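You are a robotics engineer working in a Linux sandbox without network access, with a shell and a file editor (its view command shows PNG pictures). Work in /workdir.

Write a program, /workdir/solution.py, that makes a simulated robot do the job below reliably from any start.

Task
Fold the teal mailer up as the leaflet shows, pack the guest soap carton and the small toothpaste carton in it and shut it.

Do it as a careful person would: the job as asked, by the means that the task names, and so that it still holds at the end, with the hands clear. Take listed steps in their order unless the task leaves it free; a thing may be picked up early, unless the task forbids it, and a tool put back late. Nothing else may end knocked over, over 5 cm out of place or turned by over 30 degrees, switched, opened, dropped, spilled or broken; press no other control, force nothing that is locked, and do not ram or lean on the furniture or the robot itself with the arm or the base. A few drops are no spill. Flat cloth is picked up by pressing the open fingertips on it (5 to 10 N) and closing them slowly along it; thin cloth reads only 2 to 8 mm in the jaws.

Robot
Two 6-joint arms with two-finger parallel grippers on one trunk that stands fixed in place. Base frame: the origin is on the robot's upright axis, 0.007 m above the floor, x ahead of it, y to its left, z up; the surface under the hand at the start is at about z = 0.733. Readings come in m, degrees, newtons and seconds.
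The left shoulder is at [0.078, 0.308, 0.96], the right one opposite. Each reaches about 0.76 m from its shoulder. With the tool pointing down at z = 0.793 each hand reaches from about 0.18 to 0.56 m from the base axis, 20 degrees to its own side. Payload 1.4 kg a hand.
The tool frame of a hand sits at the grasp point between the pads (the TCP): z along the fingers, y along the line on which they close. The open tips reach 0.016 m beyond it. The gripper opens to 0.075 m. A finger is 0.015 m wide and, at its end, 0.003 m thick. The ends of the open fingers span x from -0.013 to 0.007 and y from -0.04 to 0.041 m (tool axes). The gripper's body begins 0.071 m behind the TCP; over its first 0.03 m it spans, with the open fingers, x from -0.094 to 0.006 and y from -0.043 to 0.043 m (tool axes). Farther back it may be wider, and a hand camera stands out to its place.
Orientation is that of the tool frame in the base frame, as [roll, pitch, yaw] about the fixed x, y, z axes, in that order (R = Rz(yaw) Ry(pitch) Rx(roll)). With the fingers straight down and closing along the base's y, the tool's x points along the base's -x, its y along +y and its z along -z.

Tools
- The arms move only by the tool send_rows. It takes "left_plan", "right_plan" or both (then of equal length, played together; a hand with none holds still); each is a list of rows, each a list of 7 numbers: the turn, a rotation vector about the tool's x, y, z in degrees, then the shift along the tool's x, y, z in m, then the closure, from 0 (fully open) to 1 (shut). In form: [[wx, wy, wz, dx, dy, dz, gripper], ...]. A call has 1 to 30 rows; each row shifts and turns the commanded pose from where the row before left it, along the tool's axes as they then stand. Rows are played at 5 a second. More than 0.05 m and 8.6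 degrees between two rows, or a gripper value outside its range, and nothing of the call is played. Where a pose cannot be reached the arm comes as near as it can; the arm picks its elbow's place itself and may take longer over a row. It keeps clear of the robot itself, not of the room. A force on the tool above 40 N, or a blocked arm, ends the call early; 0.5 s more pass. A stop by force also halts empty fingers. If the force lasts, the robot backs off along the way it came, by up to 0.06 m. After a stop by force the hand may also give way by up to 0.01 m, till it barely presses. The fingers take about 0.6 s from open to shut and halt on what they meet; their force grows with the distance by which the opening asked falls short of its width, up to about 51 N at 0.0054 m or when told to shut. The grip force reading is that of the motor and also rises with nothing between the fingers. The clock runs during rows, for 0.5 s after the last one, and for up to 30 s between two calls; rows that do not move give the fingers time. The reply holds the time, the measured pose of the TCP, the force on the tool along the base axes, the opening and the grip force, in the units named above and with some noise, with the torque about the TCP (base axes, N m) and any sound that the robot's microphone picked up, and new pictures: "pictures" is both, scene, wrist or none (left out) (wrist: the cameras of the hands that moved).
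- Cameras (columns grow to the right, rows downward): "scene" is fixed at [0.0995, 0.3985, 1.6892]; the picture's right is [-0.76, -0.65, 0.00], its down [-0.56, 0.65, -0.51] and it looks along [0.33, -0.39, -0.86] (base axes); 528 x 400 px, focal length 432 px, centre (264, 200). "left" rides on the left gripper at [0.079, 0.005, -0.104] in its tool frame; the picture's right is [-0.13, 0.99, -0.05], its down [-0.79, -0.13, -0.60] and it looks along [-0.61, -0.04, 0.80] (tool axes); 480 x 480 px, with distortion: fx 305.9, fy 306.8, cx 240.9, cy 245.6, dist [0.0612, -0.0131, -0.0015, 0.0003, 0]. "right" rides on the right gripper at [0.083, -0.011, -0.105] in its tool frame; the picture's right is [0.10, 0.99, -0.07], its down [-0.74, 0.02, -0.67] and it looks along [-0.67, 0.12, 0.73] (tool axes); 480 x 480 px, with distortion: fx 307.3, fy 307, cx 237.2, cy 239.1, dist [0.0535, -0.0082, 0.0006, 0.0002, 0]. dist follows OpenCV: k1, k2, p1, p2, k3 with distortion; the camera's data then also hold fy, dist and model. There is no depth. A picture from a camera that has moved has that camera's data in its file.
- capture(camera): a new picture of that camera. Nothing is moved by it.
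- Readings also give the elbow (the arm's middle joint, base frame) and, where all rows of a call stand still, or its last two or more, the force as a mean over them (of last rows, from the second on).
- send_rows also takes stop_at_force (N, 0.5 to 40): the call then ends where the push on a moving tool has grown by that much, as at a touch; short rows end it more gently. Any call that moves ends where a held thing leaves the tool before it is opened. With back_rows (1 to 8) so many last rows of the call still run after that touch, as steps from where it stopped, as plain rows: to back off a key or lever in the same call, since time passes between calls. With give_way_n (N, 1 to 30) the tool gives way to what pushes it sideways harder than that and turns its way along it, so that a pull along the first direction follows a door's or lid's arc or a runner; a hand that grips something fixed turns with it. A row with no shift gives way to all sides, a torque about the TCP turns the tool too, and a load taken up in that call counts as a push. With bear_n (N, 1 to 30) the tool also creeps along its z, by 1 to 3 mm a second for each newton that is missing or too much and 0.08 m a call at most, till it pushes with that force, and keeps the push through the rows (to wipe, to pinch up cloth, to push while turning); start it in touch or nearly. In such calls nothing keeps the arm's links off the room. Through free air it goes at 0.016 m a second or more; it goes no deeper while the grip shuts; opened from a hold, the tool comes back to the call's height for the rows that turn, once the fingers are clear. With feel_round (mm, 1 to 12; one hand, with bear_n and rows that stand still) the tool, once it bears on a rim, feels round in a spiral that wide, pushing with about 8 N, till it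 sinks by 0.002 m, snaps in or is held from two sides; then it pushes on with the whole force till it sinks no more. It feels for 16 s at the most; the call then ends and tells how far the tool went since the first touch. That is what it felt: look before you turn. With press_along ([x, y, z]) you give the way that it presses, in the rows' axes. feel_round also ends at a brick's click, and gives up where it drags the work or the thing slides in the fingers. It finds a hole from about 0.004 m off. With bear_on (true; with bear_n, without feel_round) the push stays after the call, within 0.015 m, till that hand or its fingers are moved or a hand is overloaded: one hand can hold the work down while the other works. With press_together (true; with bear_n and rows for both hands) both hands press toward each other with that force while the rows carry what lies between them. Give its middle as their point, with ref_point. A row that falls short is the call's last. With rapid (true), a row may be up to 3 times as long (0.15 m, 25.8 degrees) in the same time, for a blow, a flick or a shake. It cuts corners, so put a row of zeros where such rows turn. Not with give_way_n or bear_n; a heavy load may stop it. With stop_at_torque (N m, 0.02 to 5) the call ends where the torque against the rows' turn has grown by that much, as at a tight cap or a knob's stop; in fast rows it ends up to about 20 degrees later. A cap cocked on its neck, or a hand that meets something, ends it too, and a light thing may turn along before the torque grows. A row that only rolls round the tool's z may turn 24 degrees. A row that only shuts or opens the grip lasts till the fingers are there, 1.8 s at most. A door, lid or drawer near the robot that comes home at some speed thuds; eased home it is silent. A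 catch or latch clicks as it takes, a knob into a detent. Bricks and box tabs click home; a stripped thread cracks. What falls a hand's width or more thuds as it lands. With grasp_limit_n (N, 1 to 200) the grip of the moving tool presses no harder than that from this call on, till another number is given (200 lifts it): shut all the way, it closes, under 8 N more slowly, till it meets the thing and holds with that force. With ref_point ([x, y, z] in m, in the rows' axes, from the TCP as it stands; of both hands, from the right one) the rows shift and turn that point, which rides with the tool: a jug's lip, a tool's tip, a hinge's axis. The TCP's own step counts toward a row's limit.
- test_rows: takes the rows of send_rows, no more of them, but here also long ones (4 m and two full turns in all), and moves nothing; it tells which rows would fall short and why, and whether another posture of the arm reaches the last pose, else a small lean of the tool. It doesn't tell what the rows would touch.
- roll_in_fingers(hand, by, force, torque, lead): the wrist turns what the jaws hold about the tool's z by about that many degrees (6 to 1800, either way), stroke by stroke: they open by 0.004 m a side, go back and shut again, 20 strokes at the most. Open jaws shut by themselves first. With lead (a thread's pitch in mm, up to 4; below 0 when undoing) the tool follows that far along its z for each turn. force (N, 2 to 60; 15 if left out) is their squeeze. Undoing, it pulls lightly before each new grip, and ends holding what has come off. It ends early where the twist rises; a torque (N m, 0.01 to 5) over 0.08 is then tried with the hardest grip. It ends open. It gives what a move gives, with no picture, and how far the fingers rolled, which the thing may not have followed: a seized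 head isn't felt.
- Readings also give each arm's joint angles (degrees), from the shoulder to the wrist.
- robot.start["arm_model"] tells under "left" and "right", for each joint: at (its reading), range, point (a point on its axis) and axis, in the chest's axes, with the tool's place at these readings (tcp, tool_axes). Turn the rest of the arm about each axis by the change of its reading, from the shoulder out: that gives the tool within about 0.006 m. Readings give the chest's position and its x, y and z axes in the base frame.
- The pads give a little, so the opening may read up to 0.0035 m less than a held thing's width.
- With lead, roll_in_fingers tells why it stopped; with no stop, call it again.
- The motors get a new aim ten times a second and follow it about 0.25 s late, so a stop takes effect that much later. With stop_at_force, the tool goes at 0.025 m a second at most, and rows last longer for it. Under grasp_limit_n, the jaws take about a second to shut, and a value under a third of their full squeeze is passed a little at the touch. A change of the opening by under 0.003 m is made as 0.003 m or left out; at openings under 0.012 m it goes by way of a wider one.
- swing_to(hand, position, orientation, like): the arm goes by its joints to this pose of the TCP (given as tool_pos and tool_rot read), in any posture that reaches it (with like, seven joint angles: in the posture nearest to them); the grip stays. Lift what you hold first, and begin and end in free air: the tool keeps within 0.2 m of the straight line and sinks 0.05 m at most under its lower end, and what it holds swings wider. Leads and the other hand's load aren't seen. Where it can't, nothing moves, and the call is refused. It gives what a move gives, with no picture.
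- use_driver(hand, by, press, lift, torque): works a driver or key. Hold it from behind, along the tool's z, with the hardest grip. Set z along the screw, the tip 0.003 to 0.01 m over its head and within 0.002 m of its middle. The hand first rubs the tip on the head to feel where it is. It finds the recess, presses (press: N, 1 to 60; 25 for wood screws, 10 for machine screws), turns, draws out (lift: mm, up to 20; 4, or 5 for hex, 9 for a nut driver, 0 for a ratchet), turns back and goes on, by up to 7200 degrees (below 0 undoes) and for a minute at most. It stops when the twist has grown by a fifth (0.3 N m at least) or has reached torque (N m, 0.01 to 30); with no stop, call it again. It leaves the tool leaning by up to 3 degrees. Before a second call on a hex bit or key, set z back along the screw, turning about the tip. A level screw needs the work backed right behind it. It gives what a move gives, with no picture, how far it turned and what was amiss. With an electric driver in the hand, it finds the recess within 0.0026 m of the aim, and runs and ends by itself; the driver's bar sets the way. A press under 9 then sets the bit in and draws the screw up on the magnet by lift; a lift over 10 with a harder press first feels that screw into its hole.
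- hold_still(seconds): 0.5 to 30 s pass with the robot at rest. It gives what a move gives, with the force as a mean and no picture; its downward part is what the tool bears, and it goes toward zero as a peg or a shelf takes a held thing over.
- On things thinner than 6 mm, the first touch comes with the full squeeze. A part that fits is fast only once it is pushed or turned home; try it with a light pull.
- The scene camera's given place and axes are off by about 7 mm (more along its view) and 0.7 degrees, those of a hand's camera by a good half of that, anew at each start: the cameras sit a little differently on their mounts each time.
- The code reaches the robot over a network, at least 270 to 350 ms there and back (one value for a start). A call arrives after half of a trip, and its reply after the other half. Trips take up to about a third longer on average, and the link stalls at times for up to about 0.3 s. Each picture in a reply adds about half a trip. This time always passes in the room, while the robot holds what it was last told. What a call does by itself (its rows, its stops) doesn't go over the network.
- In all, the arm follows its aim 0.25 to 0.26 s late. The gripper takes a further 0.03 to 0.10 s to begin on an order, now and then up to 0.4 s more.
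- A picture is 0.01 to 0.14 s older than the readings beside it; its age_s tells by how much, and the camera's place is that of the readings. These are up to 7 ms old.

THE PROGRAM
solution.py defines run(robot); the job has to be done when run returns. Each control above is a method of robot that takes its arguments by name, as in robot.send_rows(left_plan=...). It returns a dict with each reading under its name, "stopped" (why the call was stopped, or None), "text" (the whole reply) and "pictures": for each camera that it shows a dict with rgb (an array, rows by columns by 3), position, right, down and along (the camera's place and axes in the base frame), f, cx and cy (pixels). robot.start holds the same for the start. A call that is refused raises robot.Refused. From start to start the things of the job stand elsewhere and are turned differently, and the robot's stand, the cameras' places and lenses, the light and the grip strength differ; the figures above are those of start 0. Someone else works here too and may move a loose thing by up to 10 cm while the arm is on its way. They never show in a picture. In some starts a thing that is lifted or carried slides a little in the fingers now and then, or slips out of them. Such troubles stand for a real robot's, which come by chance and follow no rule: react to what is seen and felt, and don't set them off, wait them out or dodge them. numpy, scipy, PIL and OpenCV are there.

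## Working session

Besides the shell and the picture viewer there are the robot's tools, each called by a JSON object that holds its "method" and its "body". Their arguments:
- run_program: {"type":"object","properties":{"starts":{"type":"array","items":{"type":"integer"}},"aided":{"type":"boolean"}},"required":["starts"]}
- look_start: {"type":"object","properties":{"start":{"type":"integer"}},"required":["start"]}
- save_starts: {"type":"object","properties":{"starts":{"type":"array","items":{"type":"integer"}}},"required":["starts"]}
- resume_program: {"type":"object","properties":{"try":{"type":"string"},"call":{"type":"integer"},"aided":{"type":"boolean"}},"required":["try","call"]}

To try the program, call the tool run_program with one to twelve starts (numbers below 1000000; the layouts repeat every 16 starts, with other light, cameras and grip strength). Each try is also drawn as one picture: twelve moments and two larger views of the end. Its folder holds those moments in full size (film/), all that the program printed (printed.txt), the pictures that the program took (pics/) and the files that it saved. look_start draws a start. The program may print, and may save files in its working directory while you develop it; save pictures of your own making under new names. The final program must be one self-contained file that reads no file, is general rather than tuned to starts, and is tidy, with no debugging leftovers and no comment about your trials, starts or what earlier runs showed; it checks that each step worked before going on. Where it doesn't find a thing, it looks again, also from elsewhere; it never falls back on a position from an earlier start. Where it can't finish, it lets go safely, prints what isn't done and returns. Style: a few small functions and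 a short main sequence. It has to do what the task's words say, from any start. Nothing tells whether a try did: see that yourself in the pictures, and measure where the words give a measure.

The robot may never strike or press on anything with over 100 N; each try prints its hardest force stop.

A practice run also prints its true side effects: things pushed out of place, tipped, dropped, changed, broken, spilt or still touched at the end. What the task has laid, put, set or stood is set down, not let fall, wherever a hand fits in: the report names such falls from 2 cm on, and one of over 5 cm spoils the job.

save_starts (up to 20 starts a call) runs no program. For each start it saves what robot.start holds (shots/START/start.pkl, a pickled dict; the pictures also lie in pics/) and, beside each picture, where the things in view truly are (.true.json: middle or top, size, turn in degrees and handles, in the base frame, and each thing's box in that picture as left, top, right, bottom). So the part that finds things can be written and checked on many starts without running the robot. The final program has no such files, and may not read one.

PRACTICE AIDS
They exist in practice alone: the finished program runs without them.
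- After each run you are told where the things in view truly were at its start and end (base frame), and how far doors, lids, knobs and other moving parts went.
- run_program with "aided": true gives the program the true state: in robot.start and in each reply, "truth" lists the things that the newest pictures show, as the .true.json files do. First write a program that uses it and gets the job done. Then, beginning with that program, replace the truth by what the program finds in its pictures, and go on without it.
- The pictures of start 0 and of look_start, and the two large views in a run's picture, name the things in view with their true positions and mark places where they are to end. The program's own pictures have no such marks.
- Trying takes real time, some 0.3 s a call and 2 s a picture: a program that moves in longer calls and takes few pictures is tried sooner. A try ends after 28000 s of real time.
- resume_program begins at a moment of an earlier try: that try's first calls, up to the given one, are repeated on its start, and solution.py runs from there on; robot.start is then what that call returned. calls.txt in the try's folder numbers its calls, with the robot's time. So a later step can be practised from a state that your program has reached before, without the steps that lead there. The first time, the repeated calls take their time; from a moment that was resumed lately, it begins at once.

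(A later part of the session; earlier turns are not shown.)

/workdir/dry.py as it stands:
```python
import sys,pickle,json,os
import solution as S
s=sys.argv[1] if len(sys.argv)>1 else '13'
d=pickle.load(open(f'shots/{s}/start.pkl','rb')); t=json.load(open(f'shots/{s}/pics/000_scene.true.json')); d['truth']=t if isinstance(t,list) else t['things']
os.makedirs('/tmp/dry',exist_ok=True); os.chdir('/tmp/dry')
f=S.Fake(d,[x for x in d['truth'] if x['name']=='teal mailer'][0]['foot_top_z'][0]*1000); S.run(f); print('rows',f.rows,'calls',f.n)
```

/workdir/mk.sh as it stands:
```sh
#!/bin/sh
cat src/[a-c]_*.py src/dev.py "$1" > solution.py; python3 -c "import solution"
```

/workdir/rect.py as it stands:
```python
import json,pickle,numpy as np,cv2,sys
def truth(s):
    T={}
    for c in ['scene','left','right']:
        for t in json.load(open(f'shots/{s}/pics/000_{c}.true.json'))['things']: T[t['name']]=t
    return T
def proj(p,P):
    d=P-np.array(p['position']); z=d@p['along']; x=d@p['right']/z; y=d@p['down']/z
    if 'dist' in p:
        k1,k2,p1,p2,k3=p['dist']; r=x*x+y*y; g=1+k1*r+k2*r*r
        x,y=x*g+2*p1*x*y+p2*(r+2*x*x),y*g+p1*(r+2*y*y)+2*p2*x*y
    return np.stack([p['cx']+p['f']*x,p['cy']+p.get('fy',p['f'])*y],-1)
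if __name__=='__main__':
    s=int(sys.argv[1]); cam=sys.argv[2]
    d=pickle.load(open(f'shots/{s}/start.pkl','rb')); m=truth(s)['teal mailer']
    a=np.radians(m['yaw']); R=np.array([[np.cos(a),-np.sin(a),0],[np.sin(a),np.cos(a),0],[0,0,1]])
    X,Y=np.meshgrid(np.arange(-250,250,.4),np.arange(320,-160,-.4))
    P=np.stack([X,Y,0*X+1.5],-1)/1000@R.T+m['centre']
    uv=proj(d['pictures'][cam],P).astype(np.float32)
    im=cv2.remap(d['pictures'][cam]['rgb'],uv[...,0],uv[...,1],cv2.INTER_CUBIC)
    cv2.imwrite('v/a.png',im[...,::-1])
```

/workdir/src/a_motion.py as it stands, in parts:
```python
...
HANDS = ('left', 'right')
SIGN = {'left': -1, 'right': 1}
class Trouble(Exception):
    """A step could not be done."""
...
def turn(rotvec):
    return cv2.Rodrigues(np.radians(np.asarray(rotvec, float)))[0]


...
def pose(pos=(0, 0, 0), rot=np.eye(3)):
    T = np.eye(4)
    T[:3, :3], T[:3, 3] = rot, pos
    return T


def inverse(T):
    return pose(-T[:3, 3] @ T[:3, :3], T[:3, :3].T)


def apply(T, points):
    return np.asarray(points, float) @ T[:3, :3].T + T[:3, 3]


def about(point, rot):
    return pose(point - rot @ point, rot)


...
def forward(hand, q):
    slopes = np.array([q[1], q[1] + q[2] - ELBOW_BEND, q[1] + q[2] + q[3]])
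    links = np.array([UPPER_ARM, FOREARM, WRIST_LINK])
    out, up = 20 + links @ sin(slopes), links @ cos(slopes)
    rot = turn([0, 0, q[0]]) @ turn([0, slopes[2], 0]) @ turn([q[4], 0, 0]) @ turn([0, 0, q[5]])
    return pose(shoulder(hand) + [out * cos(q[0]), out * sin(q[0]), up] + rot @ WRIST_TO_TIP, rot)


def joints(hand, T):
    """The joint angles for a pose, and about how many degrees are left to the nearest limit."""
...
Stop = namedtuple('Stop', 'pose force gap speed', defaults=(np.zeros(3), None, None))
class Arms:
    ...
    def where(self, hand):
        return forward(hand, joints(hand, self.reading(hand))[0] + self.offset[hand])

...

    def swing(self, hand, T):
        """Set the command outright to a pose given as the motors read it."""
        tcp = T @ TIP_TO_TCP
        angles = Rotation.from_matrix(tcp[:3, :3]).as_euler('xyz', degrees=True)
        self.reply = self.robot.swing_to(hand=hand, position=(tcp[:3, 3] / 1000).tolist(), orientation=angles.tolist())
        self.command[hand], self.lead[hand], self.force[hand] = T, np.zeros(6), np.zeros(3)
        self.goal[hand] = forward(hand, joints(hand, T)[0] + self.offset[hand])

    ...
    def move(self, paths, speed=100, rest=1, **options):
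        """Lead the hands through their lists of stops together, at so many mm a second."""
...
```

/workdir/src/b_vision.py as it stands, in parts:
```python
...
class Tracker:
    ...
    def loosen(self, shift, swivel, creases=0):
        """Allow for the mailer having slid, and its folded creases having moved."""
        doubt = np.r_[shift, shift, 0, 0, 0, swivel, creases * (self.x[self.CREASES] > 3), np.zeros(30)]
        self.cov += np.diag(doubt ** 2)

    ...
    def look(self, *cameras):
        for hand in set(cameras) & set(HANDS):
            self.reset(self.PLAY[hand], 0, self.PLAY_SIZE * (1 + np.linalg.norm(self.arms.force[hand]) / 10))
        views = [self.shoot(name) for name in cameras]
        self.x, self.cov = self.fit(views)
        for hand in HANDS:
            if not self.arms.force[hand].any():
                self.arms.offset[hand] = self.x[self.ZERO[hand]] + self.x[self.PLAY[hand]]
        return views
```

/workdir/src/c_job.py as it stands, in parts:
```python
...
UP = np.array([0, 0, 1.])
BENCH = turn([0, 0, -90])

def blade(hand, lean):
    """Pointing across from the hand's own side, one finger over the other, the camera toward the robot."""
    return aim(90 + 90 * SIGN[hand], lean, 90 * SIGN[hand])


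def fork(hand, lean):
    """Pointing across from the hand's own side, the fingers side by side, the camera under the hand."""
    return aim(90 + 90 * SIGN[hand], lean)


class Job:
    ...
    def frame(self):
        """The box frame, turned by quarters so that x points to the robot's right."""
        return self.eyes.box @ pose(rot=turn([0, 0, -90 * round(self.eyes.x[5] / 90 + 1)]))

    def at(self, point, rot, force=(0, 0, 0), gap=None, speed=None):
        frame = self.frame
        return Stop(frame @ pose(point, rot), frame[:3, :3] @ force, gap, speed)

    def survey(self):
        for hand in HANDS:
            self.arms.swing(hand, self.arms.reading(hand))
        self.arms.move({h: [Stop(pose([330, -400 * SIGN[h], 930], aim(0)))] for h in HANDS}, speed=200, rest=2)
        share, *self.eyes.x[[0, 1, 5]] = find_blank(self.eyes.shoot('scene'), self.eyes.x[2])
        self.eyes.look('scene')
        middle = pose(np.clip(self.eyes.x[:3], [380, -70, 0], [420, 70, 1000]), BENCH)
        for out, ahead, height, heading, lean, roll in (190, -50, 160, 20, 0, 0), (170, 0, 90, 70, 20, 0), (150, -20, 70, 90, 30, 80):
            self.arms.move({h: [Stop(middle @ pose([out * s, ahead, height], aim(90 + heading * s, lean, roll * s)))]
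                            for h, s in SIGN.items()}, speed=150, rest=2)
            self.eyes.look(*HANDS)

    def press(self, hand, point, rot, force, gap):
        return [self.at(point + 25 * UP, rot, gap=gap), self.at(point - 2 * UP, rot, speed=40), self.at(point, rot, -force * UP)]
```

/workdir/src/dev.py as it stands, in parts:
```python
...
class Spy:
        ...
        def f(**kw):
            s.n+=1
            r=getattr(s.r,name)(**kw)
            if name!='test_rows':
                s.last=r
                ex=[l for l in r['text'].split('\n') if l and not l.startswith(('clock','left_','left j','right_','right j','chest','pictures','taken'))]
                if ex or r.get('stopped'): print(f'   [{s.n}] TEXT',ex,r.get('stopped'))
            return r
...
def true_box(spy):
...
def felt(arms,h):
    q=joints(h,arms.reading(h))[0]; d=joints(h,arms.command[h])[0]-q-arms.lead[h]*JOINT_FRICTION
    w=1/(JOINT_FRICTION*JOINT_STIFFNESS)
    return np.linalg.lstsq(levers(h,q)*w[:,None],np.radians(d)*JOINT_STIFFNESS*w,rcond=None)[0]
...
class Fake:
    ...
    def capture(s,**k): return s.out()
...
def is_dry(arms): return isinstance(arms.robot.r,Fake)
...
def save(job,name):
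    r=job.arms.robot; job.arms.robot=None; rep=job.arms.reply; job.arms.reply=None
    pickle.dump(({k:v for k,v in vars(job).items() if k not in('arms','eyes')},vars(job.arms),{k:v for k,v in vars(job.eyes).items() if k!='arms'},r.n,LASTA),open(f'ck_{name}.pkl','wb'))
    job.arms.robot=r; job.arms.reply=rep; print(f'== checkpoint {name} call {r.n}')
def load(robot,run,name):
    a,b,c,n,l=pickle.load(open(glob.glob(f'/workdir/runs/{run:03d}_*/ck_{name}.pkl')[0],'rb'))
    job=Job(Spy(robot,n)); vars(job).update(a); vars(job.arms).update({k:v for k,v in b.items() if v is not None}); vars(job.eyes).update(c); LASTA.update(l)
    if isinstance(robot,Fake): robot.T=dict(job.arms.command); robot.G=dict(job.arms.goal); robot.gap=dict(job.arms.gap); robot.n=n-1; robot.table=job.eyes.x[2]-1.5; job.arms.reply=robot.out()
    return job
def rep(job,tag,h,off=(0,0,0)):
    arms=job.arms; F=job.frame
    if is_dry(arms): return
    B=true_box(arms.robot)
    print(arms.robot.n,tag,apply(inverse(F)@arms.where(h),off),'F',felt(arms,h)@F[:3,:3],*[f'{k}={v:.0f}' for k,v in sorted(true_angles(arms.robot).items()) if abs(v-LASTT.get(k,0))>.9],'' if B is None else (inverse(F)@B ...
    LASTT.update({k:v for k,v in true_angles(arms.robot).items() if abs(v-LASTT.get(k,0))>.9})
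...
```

```bash
cd /workdir && ls runs && ls runs/022_start13 | head -50 && cat shots/13/pics/000_scene.true.json | python3 -c "
import json,sys
t=json.load(sys.stdin)
t=t if isinstance(t,list) else t['things']
for x in t: print(json.dumps(x))" | cut -c1-420
```

```text
002_start1
003_start13
004_start13
005_start13
005_start8
006_start13
007_start13
008_start13
009_start13
010_start13
011_start13
012_start13
013_start13
014_start13
015_start13
016_start13
017_start13
018_start13
019_start13
020_start13
021_start13
022_start13
023_start13
024_start13
025_start13
0005_scene.jpg
0008_left.jpg
0008_right.jpg
0011_left.jpg
0011_right.jpg
0014_left.jpg
0014_right.jpg
0021_left.jpg
0021_right.jpg
0021_scene.jpg
0025_right.jpg
0025_scene.jpg
0027_right.jpg
calls.txt
ck_held.pkl
ck_pried.pkl
ck_survey.pkl
film
film.png
look0005.pkl
look0008.pkl
look0011.pkl
look0014.pkl
look0021.pkl
look0025.pkl
look0027.pkl
pics
printed.txt
solution.py
{"name": "teal mailer", "centre": [0.405, -0.054, 0.738], "size": [0.186, 0.113, 0.003], "yaw": -95.0, "tilt": 0, "foot_top_z": [0.737, 0.74], "box": [234, 203, 312, 291]}
{"name": "guest soap carton", "centre": [0.573, 0.145, 0.746], "size": [0.072, 0.046, 0.018], "yaw": 154.0, "tilt": 0, "foot_top_z": [0.737, 0.755], "box": [145, 294, 190, 337]}
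{"name": "teal mailer inside", "top": [0.409, -0.055, 0.74], "size": [0.142, 0.086], "yaw": -95.0}
{"name": "small toothpaste carton", "centre": [0.376, -0.484, 0.746], "size": [0.097, 0.026, 0.019], "yaw": -82.0, "tilt": 0, "foot_top_z": [0.737, 0.756]}
{"name": "teal mailer right inner wall", "centre": [0.387, -0.248, 0.738], "handles": [[0.385, -0.271, 0.738]], "moves": "turns", "axis": [-1.0, 0.09, 0.0], "pivot": [0.39, -0.217, 0.738], "now": 0.0, "shut_open": [90.0, 0.0], "box": [272, 159, 323, 190]}
{"name": "teal mailer right front ear", "centre": [0.308, -0.161, 0.738], "handles": [[0.31, -0.18, 0.738]], "moves": "turns", "axis": [-1.0, 0.09, 0.0], "pivot": [0.308, -0.136, 0.738], "now": -0.0, "shut_open": [90.0, 0.0], "box": [313, 199, 341, 224]}
{"name": "teal mailer right wall top", "centre": [0.39, -0.214, 0.738], "moves": "turns", "axis": [-1.0, 0.09, 0.0], "pivot": [0.39, -0.21, 0.738], "now": 0.0, "shut_open": [90.0, 0.0], "box": [271, 179, 318, 192]}
{"name": "teal mailer right outer wall", "centre": [0.393, -0.179, 0.738], "moves": "turns", "axis": [-1.0, 0.09, 0.0], "pivot": [0.396, -0.147, 0.738], "now": -0.0, "shut_open": [90.0, 0.0], "box": [262, 180, 319, 216]}
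{"name": "teal mailer right back ear", "centre": [0.48, -0.177, 0.738], "handles": [[0.475, -0.196, 0.738]], "moves": "turns", "axis": [-1.0, 0.09, 0.0], "pivot": [0.485, -0.152, 0.738], "now": 0.0, "shut_open": [90.0, 0.0], "box": [235, 181, 266, 203]}
{"name": "teal mailer front wall", "centre": [0.317, -0.046, 0.738], "moves": "turns", "axis": [0.09, 1.0, 0.0], "pivot": [0.349, -0.049, 0.738], "now": 0.0, "shut_open": [90.0, 0.0], "box": [288, 217, 339, 299]}
{"name": "teal mailer back wall", "centre": [0.493, -0.063, 0.738], "moves": "turns", "axis": [-0.09, -1.0, 0.0], "pivot": [0.461, -0.06, 0.738], "now": -0.0, "shut_open": [90.0, 0.0], "box": [205, 197, 261, 275]}
{"name": "teal mailer right lid wing", "centre": [0.569, -0.175, 0.738], "handles": [[0.578, -0.199, 0.738]], "moves": "turns", "axis": [-1.0, 0.09, 0.0], "pivot": [0.569, -0.152, 0.738], "now": 0.0, "shut_open": [90.0, 0.0], "box": [190, 172, 233, 199]}
{"name": "teal mailer left front ear", "centre": [0.329, 0.068, 0.738], "handles": [[0.335, 0.087, 0.738]], "moves": "turns", "axis": [1.0, -0.09, 0.0], "pivot": [0.325, 0.043, 0.738], "now": -0.0, "shut_open": [90.0, 0.0], "box": [283, 290, 318, 321]}
{"name": "teal mailer lid", "centre": [0.579, -0.071, 0.738], "moves": "turns", "axis": [-0.09, -1.0, 0.0], "pivot": [0.524, -0.065, 0.738], "now": -0.0, "shut_open": [90.0, 0.0], "box": [157, 187, 233, 263]}
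{"name": "teal mailer left inner wall", "centre": [0.423, 0.139, 0.738], "handles": [[0.425, 0.162, 0.738]], "moves": "turns", "axis": [1.0, -0.09, 0.0], "pivot": [0.42, 0.108, 0.738], "now": 0.0, "shut_open": [90.0, 0.0], "box": [214, 307, 276, 353]}
{"name": "teal mailer left outer wall", "centre": [0.416, 0.07, 0.738], "moves": "turns", "axis": [1.0, -0.09, 0.0], "pivot": [0.413, 0.039, 0.738], "now": -0.0, "shut_open": [90.0, 0.0], "box": [223, 276, 288, 321]}
```

View /workdir/shots/13/pics/000_scene.png

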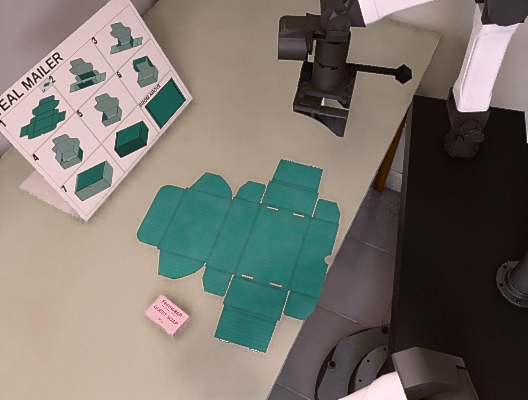

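```bash
cd /workdir && cat crop.py mont.py; ls runs/002_start1 runs/003_start13/ runs/002_start1/pics | head -60; ls v pics
```

```text
import sys,glob,os
from PIL import Image,ImageDraw
d=sys.argv[1]; d=sorted(glob.glob(f'runs/{d}*'))[-1] if d!='L' else sorted(glob.glob('runs/*'),key=lambda s:int(s[5:].split('_')[0]))[-1]
cols=int(sys.argv[2]); box=eval(sys.argv[3]); k=float(sys.argv[4]); fs=[]
for n in sys.argv[5:]: fs+=sorted(glob.glob(f'{d}/{n}.jpg'))
w,h=int((box[2]-box[0])*k),int((box[3]-box[1])*k)
W=Image.new('RGB',(w*cols,h*((len(fs)+cols-1)//cols)))
for i,f in enumerate(fs):
    im=Image.open(f).crop(box).point(lambda v:int(255*(v/255)**.65)).resize((w,h),Image.LANCZOS); ImageDraw.Draw(im).text((3,3),os.path.basename(f),fill=(255,255,0)); W.paste(im,((i%cols)*w,(i//cols)*h))
W.save('v/a.png')
import sys,glob,os
from PIL import Image,ImageDraw
# usage: mont.py rundir cols size name...   (hand pictures are turned upright)
d=sys.argv[1]
if not os.path.isdir(d): d=sorted(glob.glob(f'runs/{d}*'))[-1] if d!='L' else sorted(glob.glob('runs/*'),key=lambda s:int(s[5:].split('_')[0]))[-1]
cols=int(sys.argv[2]); S=int(sys.argv[3]); fs=[]
for n in sys.argv[4:]: fs+=sorted(glob.glob(f'{d}/pics/{n}.png')) or sorted(glob.glob(f'{d}/{n}.png')) or sorted(glob.glob(f'{d}/{n}.jpg'))
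rows=(len(fs)+cols-1)//cols
W=Image.new('RGB',(S*cols,S*rows))
for i,f in enumerate(fs):
    im=Image.open(f).convert('RGB')
    if 'pics/' in f and 'scene' not in f: im=im.rotate(180)
    im=im.point(lambda v:int(255*(v/255)**.65))
    im=im.resize((S,S*im.height//im.width),Image.LANCZOS); ImageDraw.Draw(im).text((3,3),os.path.basename(f),fill=(255,255,0))
    W.paste(im,((i%cols)*S,(i//cols)*S))
W.save('v/a.png'); print(d,len(fs))
runs/002_start1:
pics

runs/002_start1/pics:
000_left.json
000_left.png
000_right.json
000_right.png
000_scene.json
000_scene.png

runs/003_start13/:
calls.txt
film
film.png
pics
printed.txt
solution.py
pics:

v:
a.png
b.png
c.png
m0.png
m1.png
m2.png
m3.png
```

```bash
cd /workdir && python3 -c "
from PIL import Image
W=Image.new('RGB',(1600,900))
for i,s in enumerate((13,5)):
    im=Image.open(f'shots/{s}/pics/000_scene.png').crop((0,0,220,250)).resize((800,900),Image.LANCZOS); W.paste(im,(800*i,0))
W.save('v/a.png')"; tail -c 2500 runs/022_start13/printed.txt
```

```text
[5] look s322/324 [409 -60 -96] err[ 4 -6  0] 
[8] look l164/184 r233/252 [411 -56 -96] err[ 6 -2  4] 
[11] look l221/241 r173/193 [411 -55 -96] err[ 6 -1  2] 
[14] look l171/208 r233/268 [410 -55 -96] err[ 5 -1  4] 
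== checkpoint survey call 14
16 press [-40.7   7.8   1.8] F [  0.2  -0.3 -12.5] [-1 -5 -4]
17 drag [-90.6 -11.    0.6] F [ -4.3  -1.6 -11.5] [-33 -21  -4]
[21] look l100/117 r107/127 s210/211 [396 -21 -95] err[ 4 -2  3] 
23 hold [37.1 -4.1 -2.1] F [ -0.5  -0.4 -16.4] [-2 -4 -4]
[25] look r82/100 s250/261 [396 -22 -95] err[ 4 -3  4] 
== checkpoint held call 25
26 down [231.8  -3.4  -0.7] F [-0.5  0.3 -0.2] [-2 -4 -4]
[27] look r80/95 [396 -22 -95] err[ 4 -3  4] 
27 down [232.3  -3.6  -0.5] F [-0.5  0.3 -0.2] [-2 -4 -4]
28 push [222.7  -2.7  -0.3] F [-5.6  0.2 -0.3] [-2 -4 -4]
29 1 [222.3  -2.4   2.4] F [-5.7  0.1  0.4] [-2 -4 -4]
30 4 [222.1  -2.5   7.7] F [-5.3 -0.   2.1] innerR=1 outerR=2 topR=1 [-2 -4 -4]
31 8 [220.9  -2.5  17.7] F [-5.6  0.1  1.7] innerR=5 topR=6 [-2 -4 -4]
32 12 [217.3  -2.6  29. ] F [-5.5  0.1  0.8] innerR=11 topR=11 [-2 -4 -4]
33 16 [213.9  -2.9  36.4] F [-5.3  0.2  1.1] innerR=14 topR=14 [-2 -4 -4]
34 20 [208.2  -2.8  45.8] F [-4.8  0.3 -0.4] innerR=15 topR=24 [-2 -4 -4]
35 25 [197.9  -2.9  54.4] F [-3.3  0.4  1. ] outerR=0 topR=38 [-2 -4 -4]
36 30 [178.7   1.   64.1] F [-1.   0.5  1.1] innerR=-1 topR=18 [-2 -4 -4]
37 36 [167.4   3.3  72.8] F [0.3 0.2 1.8] [-2 -4 -4]
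38 42 [159.5   4.4  82.9] F [0.1 0.1 1.2] [-2 -4 -4]
39 rel [241.    2.1  87.9] F [ 0.3 -0.4  2.1] [-2 -4 -4]
== checkpoint pried call 39
```

View /workdir/v/a.png

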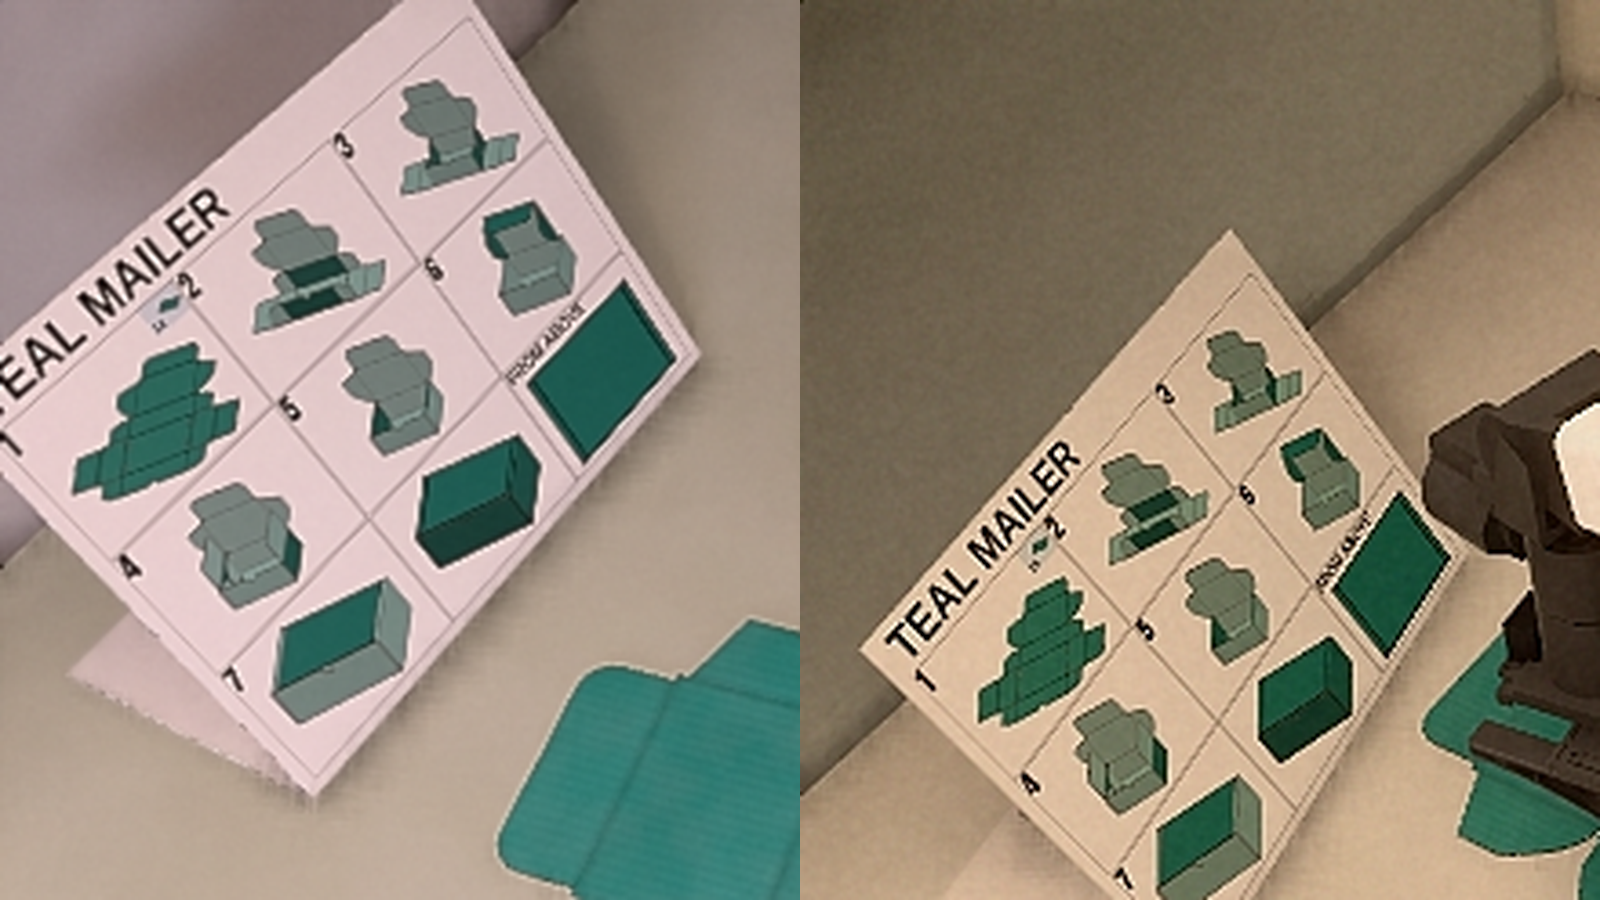

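```bash
cd /workdir && cat t10.py && python3 t10.py
```

```text
from solution import *
from rect import truth
ims=[]
x,y=np.meshgrid(np.arange(900,50,-3.),np.arange(550,-680,-3.),indexing='ij')
U=lambda p:(int((550-p[1])/3),int((900-p[0])/3))
for s in range(16):
    d=pickle.load(open(f'shots/{s}/start.pkl','rb')); v=View('scene',d['pictures']['scene']); T=truth(s)
    u=v.pixels(np.stack([x,y,0*x+T['teal mailer']['centre'][2]*1000],-1)).astype(np.float32)
    im=cv2.remap(d['pictures']['scene']['rgb'],u[...,0],u[...,1],cv2.INTER_LINEAR)
    for gx in(200,400,600,800):
        for gy in(-400,-200,0,200,400): cv2.drawMarker(im,U((gx,gy)),(255,0,0) if (gx,gy)==(400,0) else (0,0,255),0,7)
    cv2.circle(im,U(np.array(T['small toothpaste carton']['centre'])*1000),5,(255,255,0))
    cv2.putText(im,str(s),(5,15),0,.5,(255,255,0)); ims.append(im)
cv2.imwrite('v/a.png',np.vstack([np.hstack(ims[i:i+4]) for i in range(0,16,4)])[...,::-1])
```

View /workdir/v/a.png

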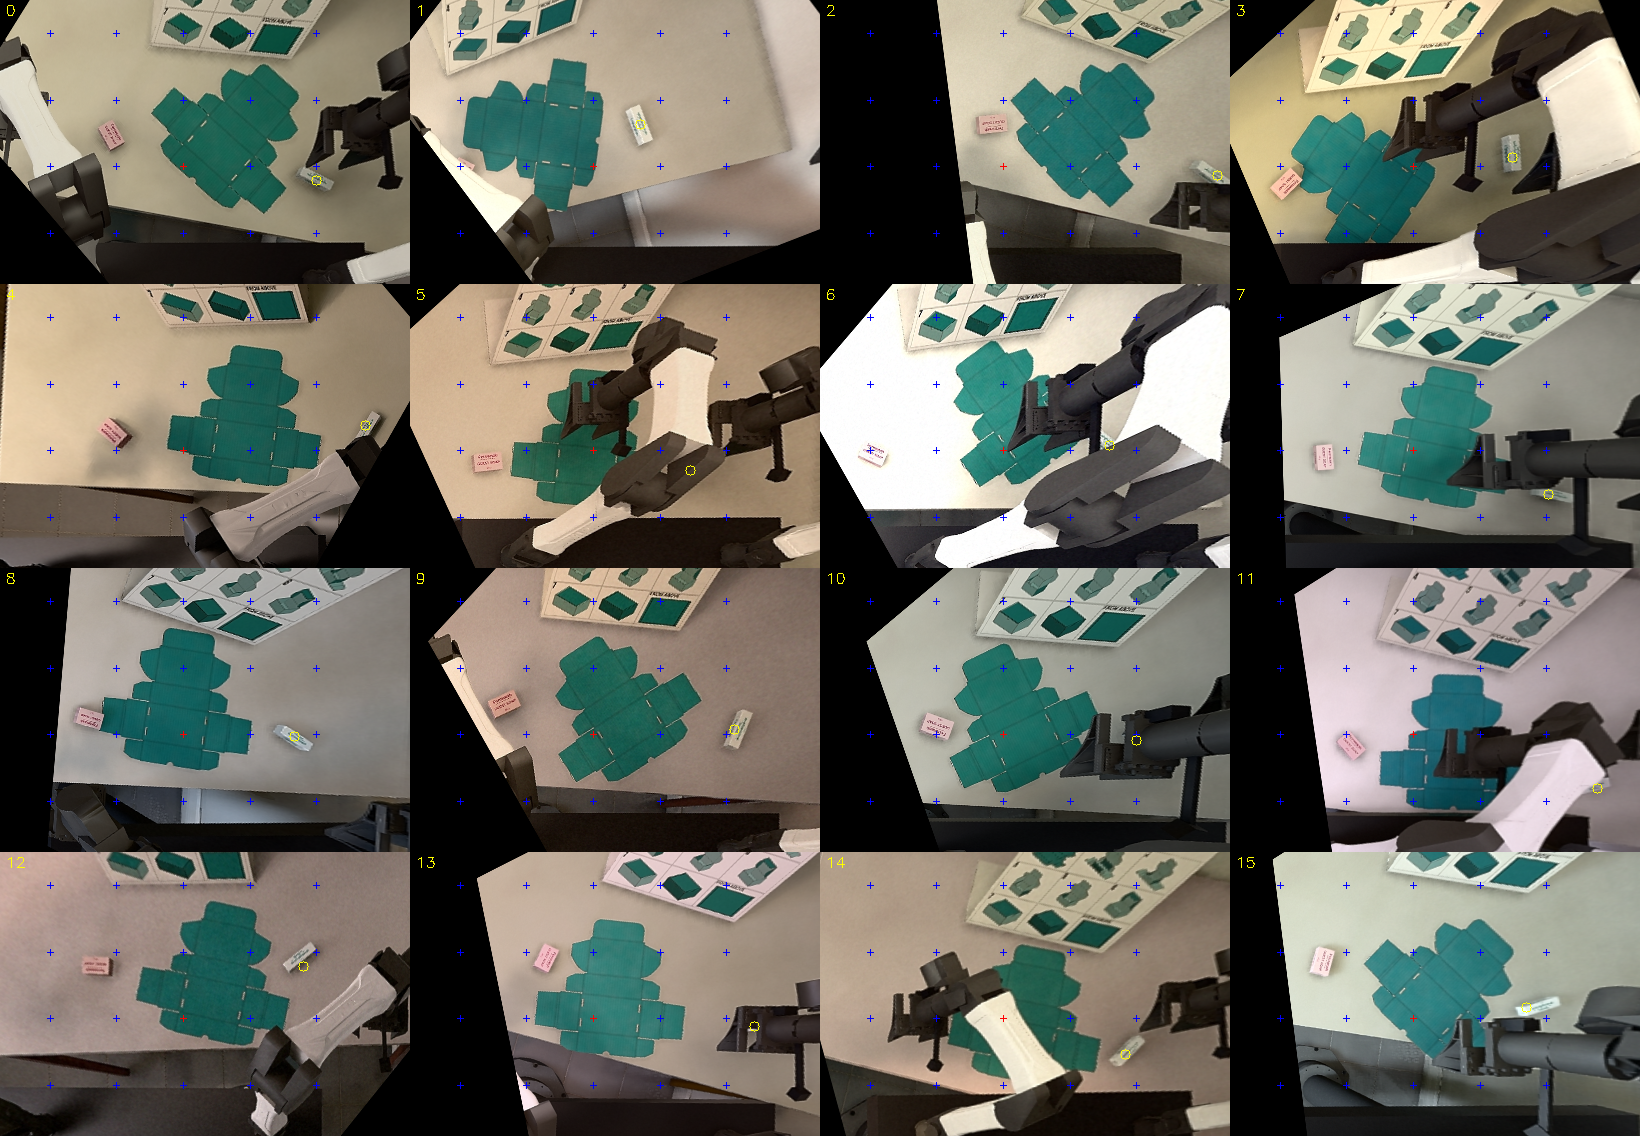

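```bash
cd /workdir
cat >> src/c_job.py <<'EOF'

    def drag(self, spots, target, angle):
        """Press on the flat blank at spots round its middle, and slide that to the target while it turns."""
        arms, eyes, middle = self.arms, self.eyes, apply(self.eyes.box, BLANK_MIDDLE)

        def stop(hand, t, height, force=0, speed=None):
            point = middle + t * (target - middle) + turn([0, 0, (t - .5) * angle]) @ spots[hand] + height * UP
            return Stop(pose(point, BENCH @ blade(hand, 25)), -force * UP, 0, speed)

        arms.move({h: [stop(h, 0, 60), stop(h, 0, 15), stop(h, 0, -2, 0, 40),
                       *(stop(h, t, -2, 6, 60) for t in np.linspace(0, 1, 6)), stop(h, 1, -2), stop(h, 1, 90)]
                   for h in spots}, speed=150, rest=2)
        eyes.x[:3] = target - turn([0, 0, angle]) @ (middle - eyes.x[:3])
        eyes.x[5] += angle
        eyes.loosen(12, 6)
        eyes.look('scene')
        eyes.look(*HANDS)

    def lay_out(self):
        """Bring the blank before the robot, its front toward the right hand and its lid toward the left."""
        eyes = self.eyes
        for _ in range(8):
            middle, angle = apply(eyes.box, BLANK_MIDDLE), -eyes.x[5]
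            target = np.array([self.ahead, 10, middle[2]])
            if np.linalg.norm(target - middle) > 90:
                self.drag({HANDS[int(middle[1] < 0)]: np.zeros(3)}, target, 0)
            elif np.linalg.norm(target - middle) > 15 or abs(angle) > 6:
                self.drag({h: [0, -105 * SIGN[h], 0] for h in HANDS}, target, angle / (abs(angle) // 60 + 1))
            else:
                return
        raise Trouble('the blank does not slide into place')
EOF
sed -i 's/^BENCH = turn(\[0, 0, -90\])/BENCH = turn([0, 0, -90])\nBLANK_MIDDLE = np.array([0, 50, 0])/' src/c_job.py
python3 - <<'EOF'
s=open('/workdir/src/c_job.py').read()
s=s.replace("""        self.eyes.look('scene')
        middle = pose(""","""        self.eyes.look('scene')
        self.ahead = np.clip(apply(self.eyes.box, BLANK_MIDDLE)[0] - 20, 345, 410)
        middle = pose(""")
open('/workdir/src/c_job.py','w').write(s)
EOF
cat > e6.py <<'EOF'
def run(robot):
    job=Job(Spy(robot)); arms=job.arms; eyes=job.eyes; at=job.at
    job.survey(); save(job,'survey')
    job.lay_out(); save(job,'laid')
    G=40; o=(0,-G/2,0)
    def F(p,lean,f=(0,0,0),v=None):
        R=blade('right',lean); return at(p+R@[0,G/2,0],R,f,G,v)
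    arms.move({'left':job.press('left',np.array([-72,-22,0]),blade('left',35),14,0),'right':[F([126,-22,25],10)]}); rep(job,'hold','left')
    eyes.loosen(3,1); eyes.look('right','scene'); save(job,'held')
    arms.move({'right':[F([124,-22,-4],10,v=20)]}); rep(job,'down','right',o)
    N=4
    arms.move({'right':[F([118,-22,-4],10,[-N,0,0])]}); rep(job,'push','right',o)
    for a in(1,4,8,12,16,20,25,30,36,42):
        A=about(np.array([-56.6,0,0]),turn([0,-a,0]))
        arms.move({'right':[F(apply(A,[116,-22,0]),10-a/2,A[:3,:3]@[-N,0,min(a/8,1)])]},speed=6 if a<5 else 25); rep(job,a,'right',o)
    arms.move({'right':[F([130,-22,150],0)]},speed=60); rep(job,'rel','right',o)
    save(job,'pried')
EOF
./mk.sh e6.py && for s in 12 2 11 1; do python3 dry.py $s; done
```

```text
== checkpoint survey call 7
== checkpoint laid call 13
== checkpoint held call 14
== checkpoint pried call 27
rows 238 calls 27
== checkpoint survey call 7
== checkpoint laid call 13
== checkpoint held call 14
== checkpoint pried call 27
rows 274 calls 27
== checkpoint survey call 7
== checkpoint laid call 12
== checkpoint held call 13
== checkpoint pried call 26
rows 241 calls 26
== checkpoint survey call 7
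== checkpoint laid call 10
== checkpoint held call 11
== checkpoint pried call 24
rows 201 calls 24
```

{"method": "run_program", "body": {"starts": [12], "aided": true}}

```text
start 12: the program crashed; ended at 11 s after 9 calls; force stops 0; side effects: none; picture: runs/026_start12/film.png
truly, at the start (base frame, m): teal mailer middle [0.437, -0.099, 0.737], turned -102.0 degrees; guest soap carton middle [0.53, 0.239, 0.745], turned 87.0 degrees; teal mailer inside top [0.441, -0.099, 0.738], turned -102.0 degrees; small toothpaste carton middle [0.558, -0.36, 0.745], turned -51.0 degrees; teal mailer right inner wall middle [0.397, -0.289, 0.737], turned to 0.0 degrees (shut 90.0, open 0.0); teal mailer right wall top middle [0.404, -0.255, 0.737], turned to 0.0 degrees (shut 90.0, open 0.0); teal mailer right outer wall middle [0.411, -0.221, 0.737], turned to -0.0 degrees (shut 90.0, open 0.0); teal mailer right front ear middle [0.328, -0.193, 0.737], turned to -0.0 degrees (shut 90.0, open 0.0); teal mailer left inner wall middle [0.477, 0.091, 0.737], turned to 0.0 degrees (shut 90.0, open 0.0)
truly, at the end (base frame, m): teal mailer middle [0.437, -0.099, 0.737], turned -102.0 degrees; guest soap carton middle [0.53, 0.239, 0.745], turned 87.0 degrees; teal mailer inside top [0.441, -0.099, 0.738], turned -102.0 degrees; small toothpaste carton middle [0.558, -0.36, 0.745], turned -51.0 degrees; teal mailer right wall top middle [0.404, -0.255, 0.737], turned to 0.0 degrees (shut 90.0, open 0.0); teal mailer right inner wall middle [0.397, -0.289, 0.737], turned to 0.0 degrees (shut 90.0, open 0.0); teal mailer right outer wall middle [0.411, -0.221, 0.737], turned to -0.0 degrees (shut 90.0, open 0.0); teal mailer right front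 ear middle [0.328, -0.193, 0.737], turned to -0.0 degrees (shut 90.0, open 0.0); teal mailer left front ear middle [0.376, 0.032, 0.737], turned to -0.0 degrees (shut 90.0, open 0.0); teal mailer left inner wall middle [0.477, 0.091, 0.737], turned to 0.0 degrees (shut 90.0, open 0.0); teal mailer left wall top middle [0.47, 0.058, 0.737], turned to 0.0 degrees (shut 90.0, open 0.0); teal mailer right back ear middle [0.498, -0.229, 0.737], turned to 0.0 degrees (shut 90.0, open 0.0); teal mailer left outer wall middle [0.462, 0.024, 0.737], turned to -0.0 degrees (shut 90.0, open 0.0); teal mailer front wall middle [0.351, -0.08, 0.737], turned to 0.0 degrees (shut 90.0, open 0.0); teal mailer back wall middle [0.523, -0.117, 0.737], turned to -0.0 degrees (shut 90.0, open 0.0); teal mailer left back ear middle [0.545, -0.004, 0.737], turned to 0.0 degrees (shut 90.0, open 0.0)
truly, parts that move: teal mailer right inner wall turns from 90 (shut) to 0 (open) degrees: 0 at the start, 0 to 0 on the way, 0 at the end; teal mailer right wall top turns from 90 (shut) to 0 (open) degrees: 0 at the start, 0 to 0 on the way, 0 at the end; teal mailer right outer wall turns from 90 (shut) to 0 (open) degrees: -0 at the start, -0 to -0 on the way, -0 at the end; teal mailer right front ear turns from 90 (shut) to 0 (open) degrees: -0 at the start, -0 to -0 on the way, -0 at the end; teal mailer left inner wall turns from 90 (shut) to 0 (open) degrees: 0 at the start, 0 to 0 on the way, 0 at the end; teal mailer right back ear turns from 90 (shut) to 0 (open) degrees: 0 at the start, 0 to 0 on the way, 0 at the end; teal mailer right lid wing turns from 90 (shut) to 0 (open) degrees: 0 at the start, 0 to 0 on the way, 0 at the end; teal mailer front wall turns from 90 (shut)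 to 0 (open) degrees: 0 at the start, 0 to 0 on the way, 0 at the end
[5] look s188/208 [ 459  -84 -102] err[22 15  1] 
[8] look l141/180 r241/260 [ 437  -88 -101] err[ 0 11 -4] 
Traceback (most recent call last):
  File "solution.py", line 710, in run
    job.survey(); save(job,'survey')
    ~~~~~~~~~~^^
  File "solution.py", line 538, in survey
    self.arms.move({h: [Stop(middle @ pose([out * s, ahead, height], aim(90 + heading * s, lean, roll * s)))]
    ~~~~~~~~~~~~~~^^^^^^^^^^^^^^^^^^^^^^^^^^^^^^^^^^^^^^^^^^^^^^^^^^^^^^^^^^^^^^^^^^^^^^^^^^^^^^^^^^^^^^^^^^^
  File "solution.py", line 178, in move
    self.play({h: r + [[0.] * 6 + r[-1][6:]] * rest for h, r in rows.items()}, **options)
    ~~~~~~~~~^^^^^^^^^^^^^^^^^^^^^^^^^^^^^^^^^^^^^^^^^^^^^^^^^^^^^^^^^^^^^^^^^^^^^^^^^^^^
  File "solution.py", line 162, in play
    self.reply = self.robot.send_rows(pictures='none', **plans, **options)
                 ~~~~~~~~~~~~~~~~~~~~^^^^^^^^^^^^^^^^^^^^^^^^^^^^^^^^^^^^^
  File "solution.py", line 589, in f
    r=getattr(s.r,name)(**kw)
Refused: row 1 steps farther than a row can; nothing moved
```

```bash
cd /workdir && python3 - <<'EOF'
s=open('src/a_motion.py').read()
s=s.replace('''    def swing(self, hand, T):''','''    def correct(self, hand, offset):
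        self.goal[hand] = forward(hand, joints(hand, self.goal[hand])[0] + offset - self.offset[hand])
        self.offset[hand] = offset

    def swing(self, hand, T):''')
open('src/a_motion.py','w').write(s)
s=open('src/b_vision.py').read()
s=s.replace("self.arms.offset[hand] = self.x[self.ZERO[hand]] + self.x[self.PLAY[hand]]","self.arms.correct(hand, self.x[self.ZERO[hand]] + self.x[self.PLAY[hand]])")
open('src/b_vision.py','w').write(s)
s=open('src/dev.py').read()
s+='''
def run(robot):
    try: main(robot)
    except Exception as e:
        t=traceback.extract_tb(e.__traceback__); print('EXC',repr(e),[(f.name,f.lineno) for f in t[1:]])
'''
open('src/dev.py','w').write(s)
EOF
sed -i 's/^def run(/def main(/' e6.py; ./mk.sh e6.py; python3 dry.py 12
```

```text
== checkpoint survey call 7
== checkpoint laid call 13
== checkpoint held call 14
== checkpoint pried call 27
rows 238 calls 27
```

{"method": "run_program", "body": {"starts": [12], "aided": true}}

```text
start 12: the program ran to its end; ended at 94 s after 50 calls; force stops 0; side effects: none; picture: runs/027_start12/film.png
truly, at the start (base frame, m): teal mailer middle [0.437, -0.099, 0.737], turned -102.0 degrees; guest soap carton middle [0.53, 0.239, 0.745], turned 87.0 degrees; teal mailer inside top [0.441, -0.099, 0.738], turned -102.0 degrees; small toothpaste carton middle [0.558, -0.36, 0.745], turned -51.0 degrees; teal mailer right inner wall middle [0.397, -0.289, 0.737], turned to 0.0 degrees (shut 90.0, open 0.0); teal mailer right wall top middle [0.404, -0.255, 0.737], turned to 0.0 degrees (shut 90.0, open 0.0); teal mailer right outer wall middle [0.411, -0.221, 0.737], turned to -0.0 degrees (shut 90.0, open 0.0); teal mailer right front ear middle [0.328, -0.193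, 0.737], turned to -0.0 degrees (shut 90.0, open 0.0); teal mailer left inner wall middle [0.477, 0.091, 0.737], turned to 0.0 degrees (shut 90.0, open 0.0)
truly, at the end (base frame, m): teal mailer middle [0.379, -0.01, 0.737], turned -33.0 degrees; guest soap carton middle [0.484, 0.297, 0.745], turned 26.0 degrees; teal mailer inside top [0.382, -0.007, 0.739], turned -33.0 degrees; small toothpaste carton middle [0.558, -0.36, 0.745], turned -51.0 degrees; teal mailer right front ear middle [0.428, -0.145, 0.737], turned to 0.0 degrees (shut 90.0, open 0.0); teal mailer back wall middle [0.428, 0.064, 0.737], turned to -0.0 degrees (shut 90.0, open 0.0); teal mailer lid middle [0.475, 0.136, 0.737], turned to 0.0 degrees (shut 90.0, open 0.0); teal mailer right outer wall middle [0.484, -0.078, 0.737], turned to 0.0 degrees (shut 90.0, open 0.0); teal mailer front wall middle [0.331, -0.083, 0.737], turned to 0.0 degrees (shut 90.0, open 0.0); teal mailer left lid wing middle [0.387, 0.194, 0.737], turned to 0.1 degrees (shut 90.0, open 0.0); teal mailer left back ear middle [0.331, 0.126, 0.737], turned to 0.0 degrees (shut 90.0, open 0.0); teal mailer right wall top middle [0.513, -0.097, 0.737], turned to 0.0 degrees (shut 90.0, open 0.0); teal mailer right inner wall middle [0.542, -0.116, 0.737], turned to 0.0 degrees (shut 90.0, open 0.0); teal mailer tuck flap middle [0.52, 0.205, 0.737], turned to 0.0 degrees (shut 90.0, open 0.0); teal mailer right lid wing middle [0.563, 0.079, 0.737], turned to 0.1 degrees (shut 90.0, open 0.0); teal mailer right back ear middle [0.523, 0.0, 0.737], turned to 0.1 degrees (shut 90.0, open 0.0)
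truly, parts that move: teal mailer right inner wall turns from 90 (shut) to 0 (open) degrees: 0 at the start, 0 to 0 on the way, 0 at the end; teal mailer right wall top turns from 90 (shut) to 0 (open) degrees: 0 at the start, 0 to 0 on the way, 0 at the end; teal mailer right outer wall turns from 90 (shut) to 0 (open) degrees: -0 at the start, -0 to -0 on the way, 0 at the end; teal mailer right front ear turns from 90 (shut) to 0 (open) degrees: -0 at the start, -0 to -0 on the way, 0 at the end; teal mailer left inner wall turns from 90 (shut) to 0 (open) degrees: 0 at the start, 0 to 0 on the way, 0 at the end; teal mailer right back ear turns from 90 (shut) to 0 (open) degrees: 0 at the start, 0 to 0.1 on the way, 0.1 at the end; teal mailer right lid wing turns from 90 (shut) to 0 (open) degrees: 0 at the start, 0 to 0.1 on the way, 0.1 at the end; teal mailer front wall turns from 90 (shut) to 0 (open) degrees: 0 at the start, 0 to 0 on the way, 0 at the end
[5] look s188/208 [ 459  -84 -102] err[22 15  1] 
[8] look l144/180 r241/261 [ 437  -88 -101] err[ 1 11 -4] 
[11] look l209/235 r174/180 [ 435  -90 -101] err[-1  9 -3] 
[14] look l218/275 r186/207 [ 431  -90 -101] err[-5  9  1] 
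== checkpoint survey call 14
[17] look s185/195 [ 386    2 -102] err[-7 10  1] 
[19] look l115/138 r62/74 [ 386    1 -102] err[-7  9  0] 
[22] look s221/223 [371  -8 -74] err[-8  9  0] 
[24] look l141/155 r135/146 [371  -8 -74] err[-7  8  0] 
[27] look s219/221 [373 -15 -58] err[-7  8  0] 
[29] look l153/162 r139/166 [373 -15 -58] err[-7  8  0] 
[32] look s38/197 [449 -52  -7] err[ 43 -22   0] 
[34] look l23/201 r19/156 [449 -52  -7] err[ 43 -22   0] 
[36] look s55/185 [438 -63  -2] err[ 45 -35   0] 
[38] look l25/132 r29/188 [438 -63  -2] err[ 45 -35   0] 
[40] look s56/189 [428 -50  -1] err[ 46 -36   0] 
[42] look l20/116 r30/198 [428 -49   0] err[ 46 -35   0] 
[44] look s60/188 [429 -47   0] err[ 49 -36   0] 
[46] look l20/110 r31/199 [429 -47   1] err[ 49 -36   0] 
[48] look s61/192 [428 -47   0] err[ 49 -37   0] 
[50] look l17/108 r29/200 [427 -47   0] err[ 48 -37   0] 
EXC Trouble('the blank does not slide into place') [('main', 720), ('lay_out', 578)]
```

```bash
cd /workdir && cat > e7.py <<'EOF'
def main(robot):
    job=load(robot,27,'survey'); arms=job.arms; eyes=job.eyes; at=job.at
    arms.move({'left':[at([-300,-50,150],blade('left',10))]}); arms.robot.capture(camera='scene')
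    h='right'; s=1
    def B(): return 0 if is_dry(arms) else (inverse(job.frame)@true_box(arms.robot))[0,3]
    def H(): return (inverse(job.frame)@arms.where(h))[0,3]
    for name,R,gap,N,v in [('b25',blade(h,25),0,6,60),('b0',blade(h,0),0,6,60),('b0',blade(h,0),0,3,60),('b0',blade(h,0),0,6,15),('b0',blade(h,0),0,6,200),('b0',blade(h,0),0,14,60),('b0o',blade(h,0),70,6,60),('f25',fork(h,25),0,6,60),('f-20',fork(h,-20),0,6,60),('b45',blade(h,45),0,6,60)]:
        p=np.array([-30*s,0,0]); arms.move({h:job.press(h,p,R,N,gap)}); b0,h0=B(),H()
        arms.move({h:[at(-p,R,-N*UP)]},speed=v); b1,h1=B(),H(); f=felt(arms,h)@job.frame[:3,:3]
        arms.move({h:[at(-p,R),at(-p+25*UP,R)]})
        print(name,N,v,f'hand {(h1-h0)*s:.0f} box {(b1-b0)*s:.0f} after {(B()-b0)*s:.0f}',f); s=-s
EOF
./mk.sh e7.py; python3 dry.py 12
```

```text
b25 6 60 hand 58 box 0 after 0 [-0.6 -0.6 -2.5]
b0 6 60 hand 57 box 0 after 0 [-0.4  0.3  0.9]
b0 3 60 hand 65 box 0 after 0 [-0.7 -0.9 -0.3]
b0 6 15 hand 63 box 0 after 0 [-0.4  0.3  0.9]
b0 6 200 hand 64 box 0 after 0 [-0.7 -0.9 -0.2]
b0 14 60 hand 61 box 0 after 0 [-0.4  0.3  0.7]
b0o 6 60 hand 64 box 0 after 0 [-0.7 -0.9 -0.2]
f25 6 60 hand 57 box 0 after 0 [-0.3  0.2  1.1]
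EXC Trouble('the right hand cannot reach [437. -61. 763.] [ 40.  80.  26.  87.  10. -38.]') [('main', 724), ('move', 181), ('_logged', 671), ('row', 155)]
rows 229 calls 41
```

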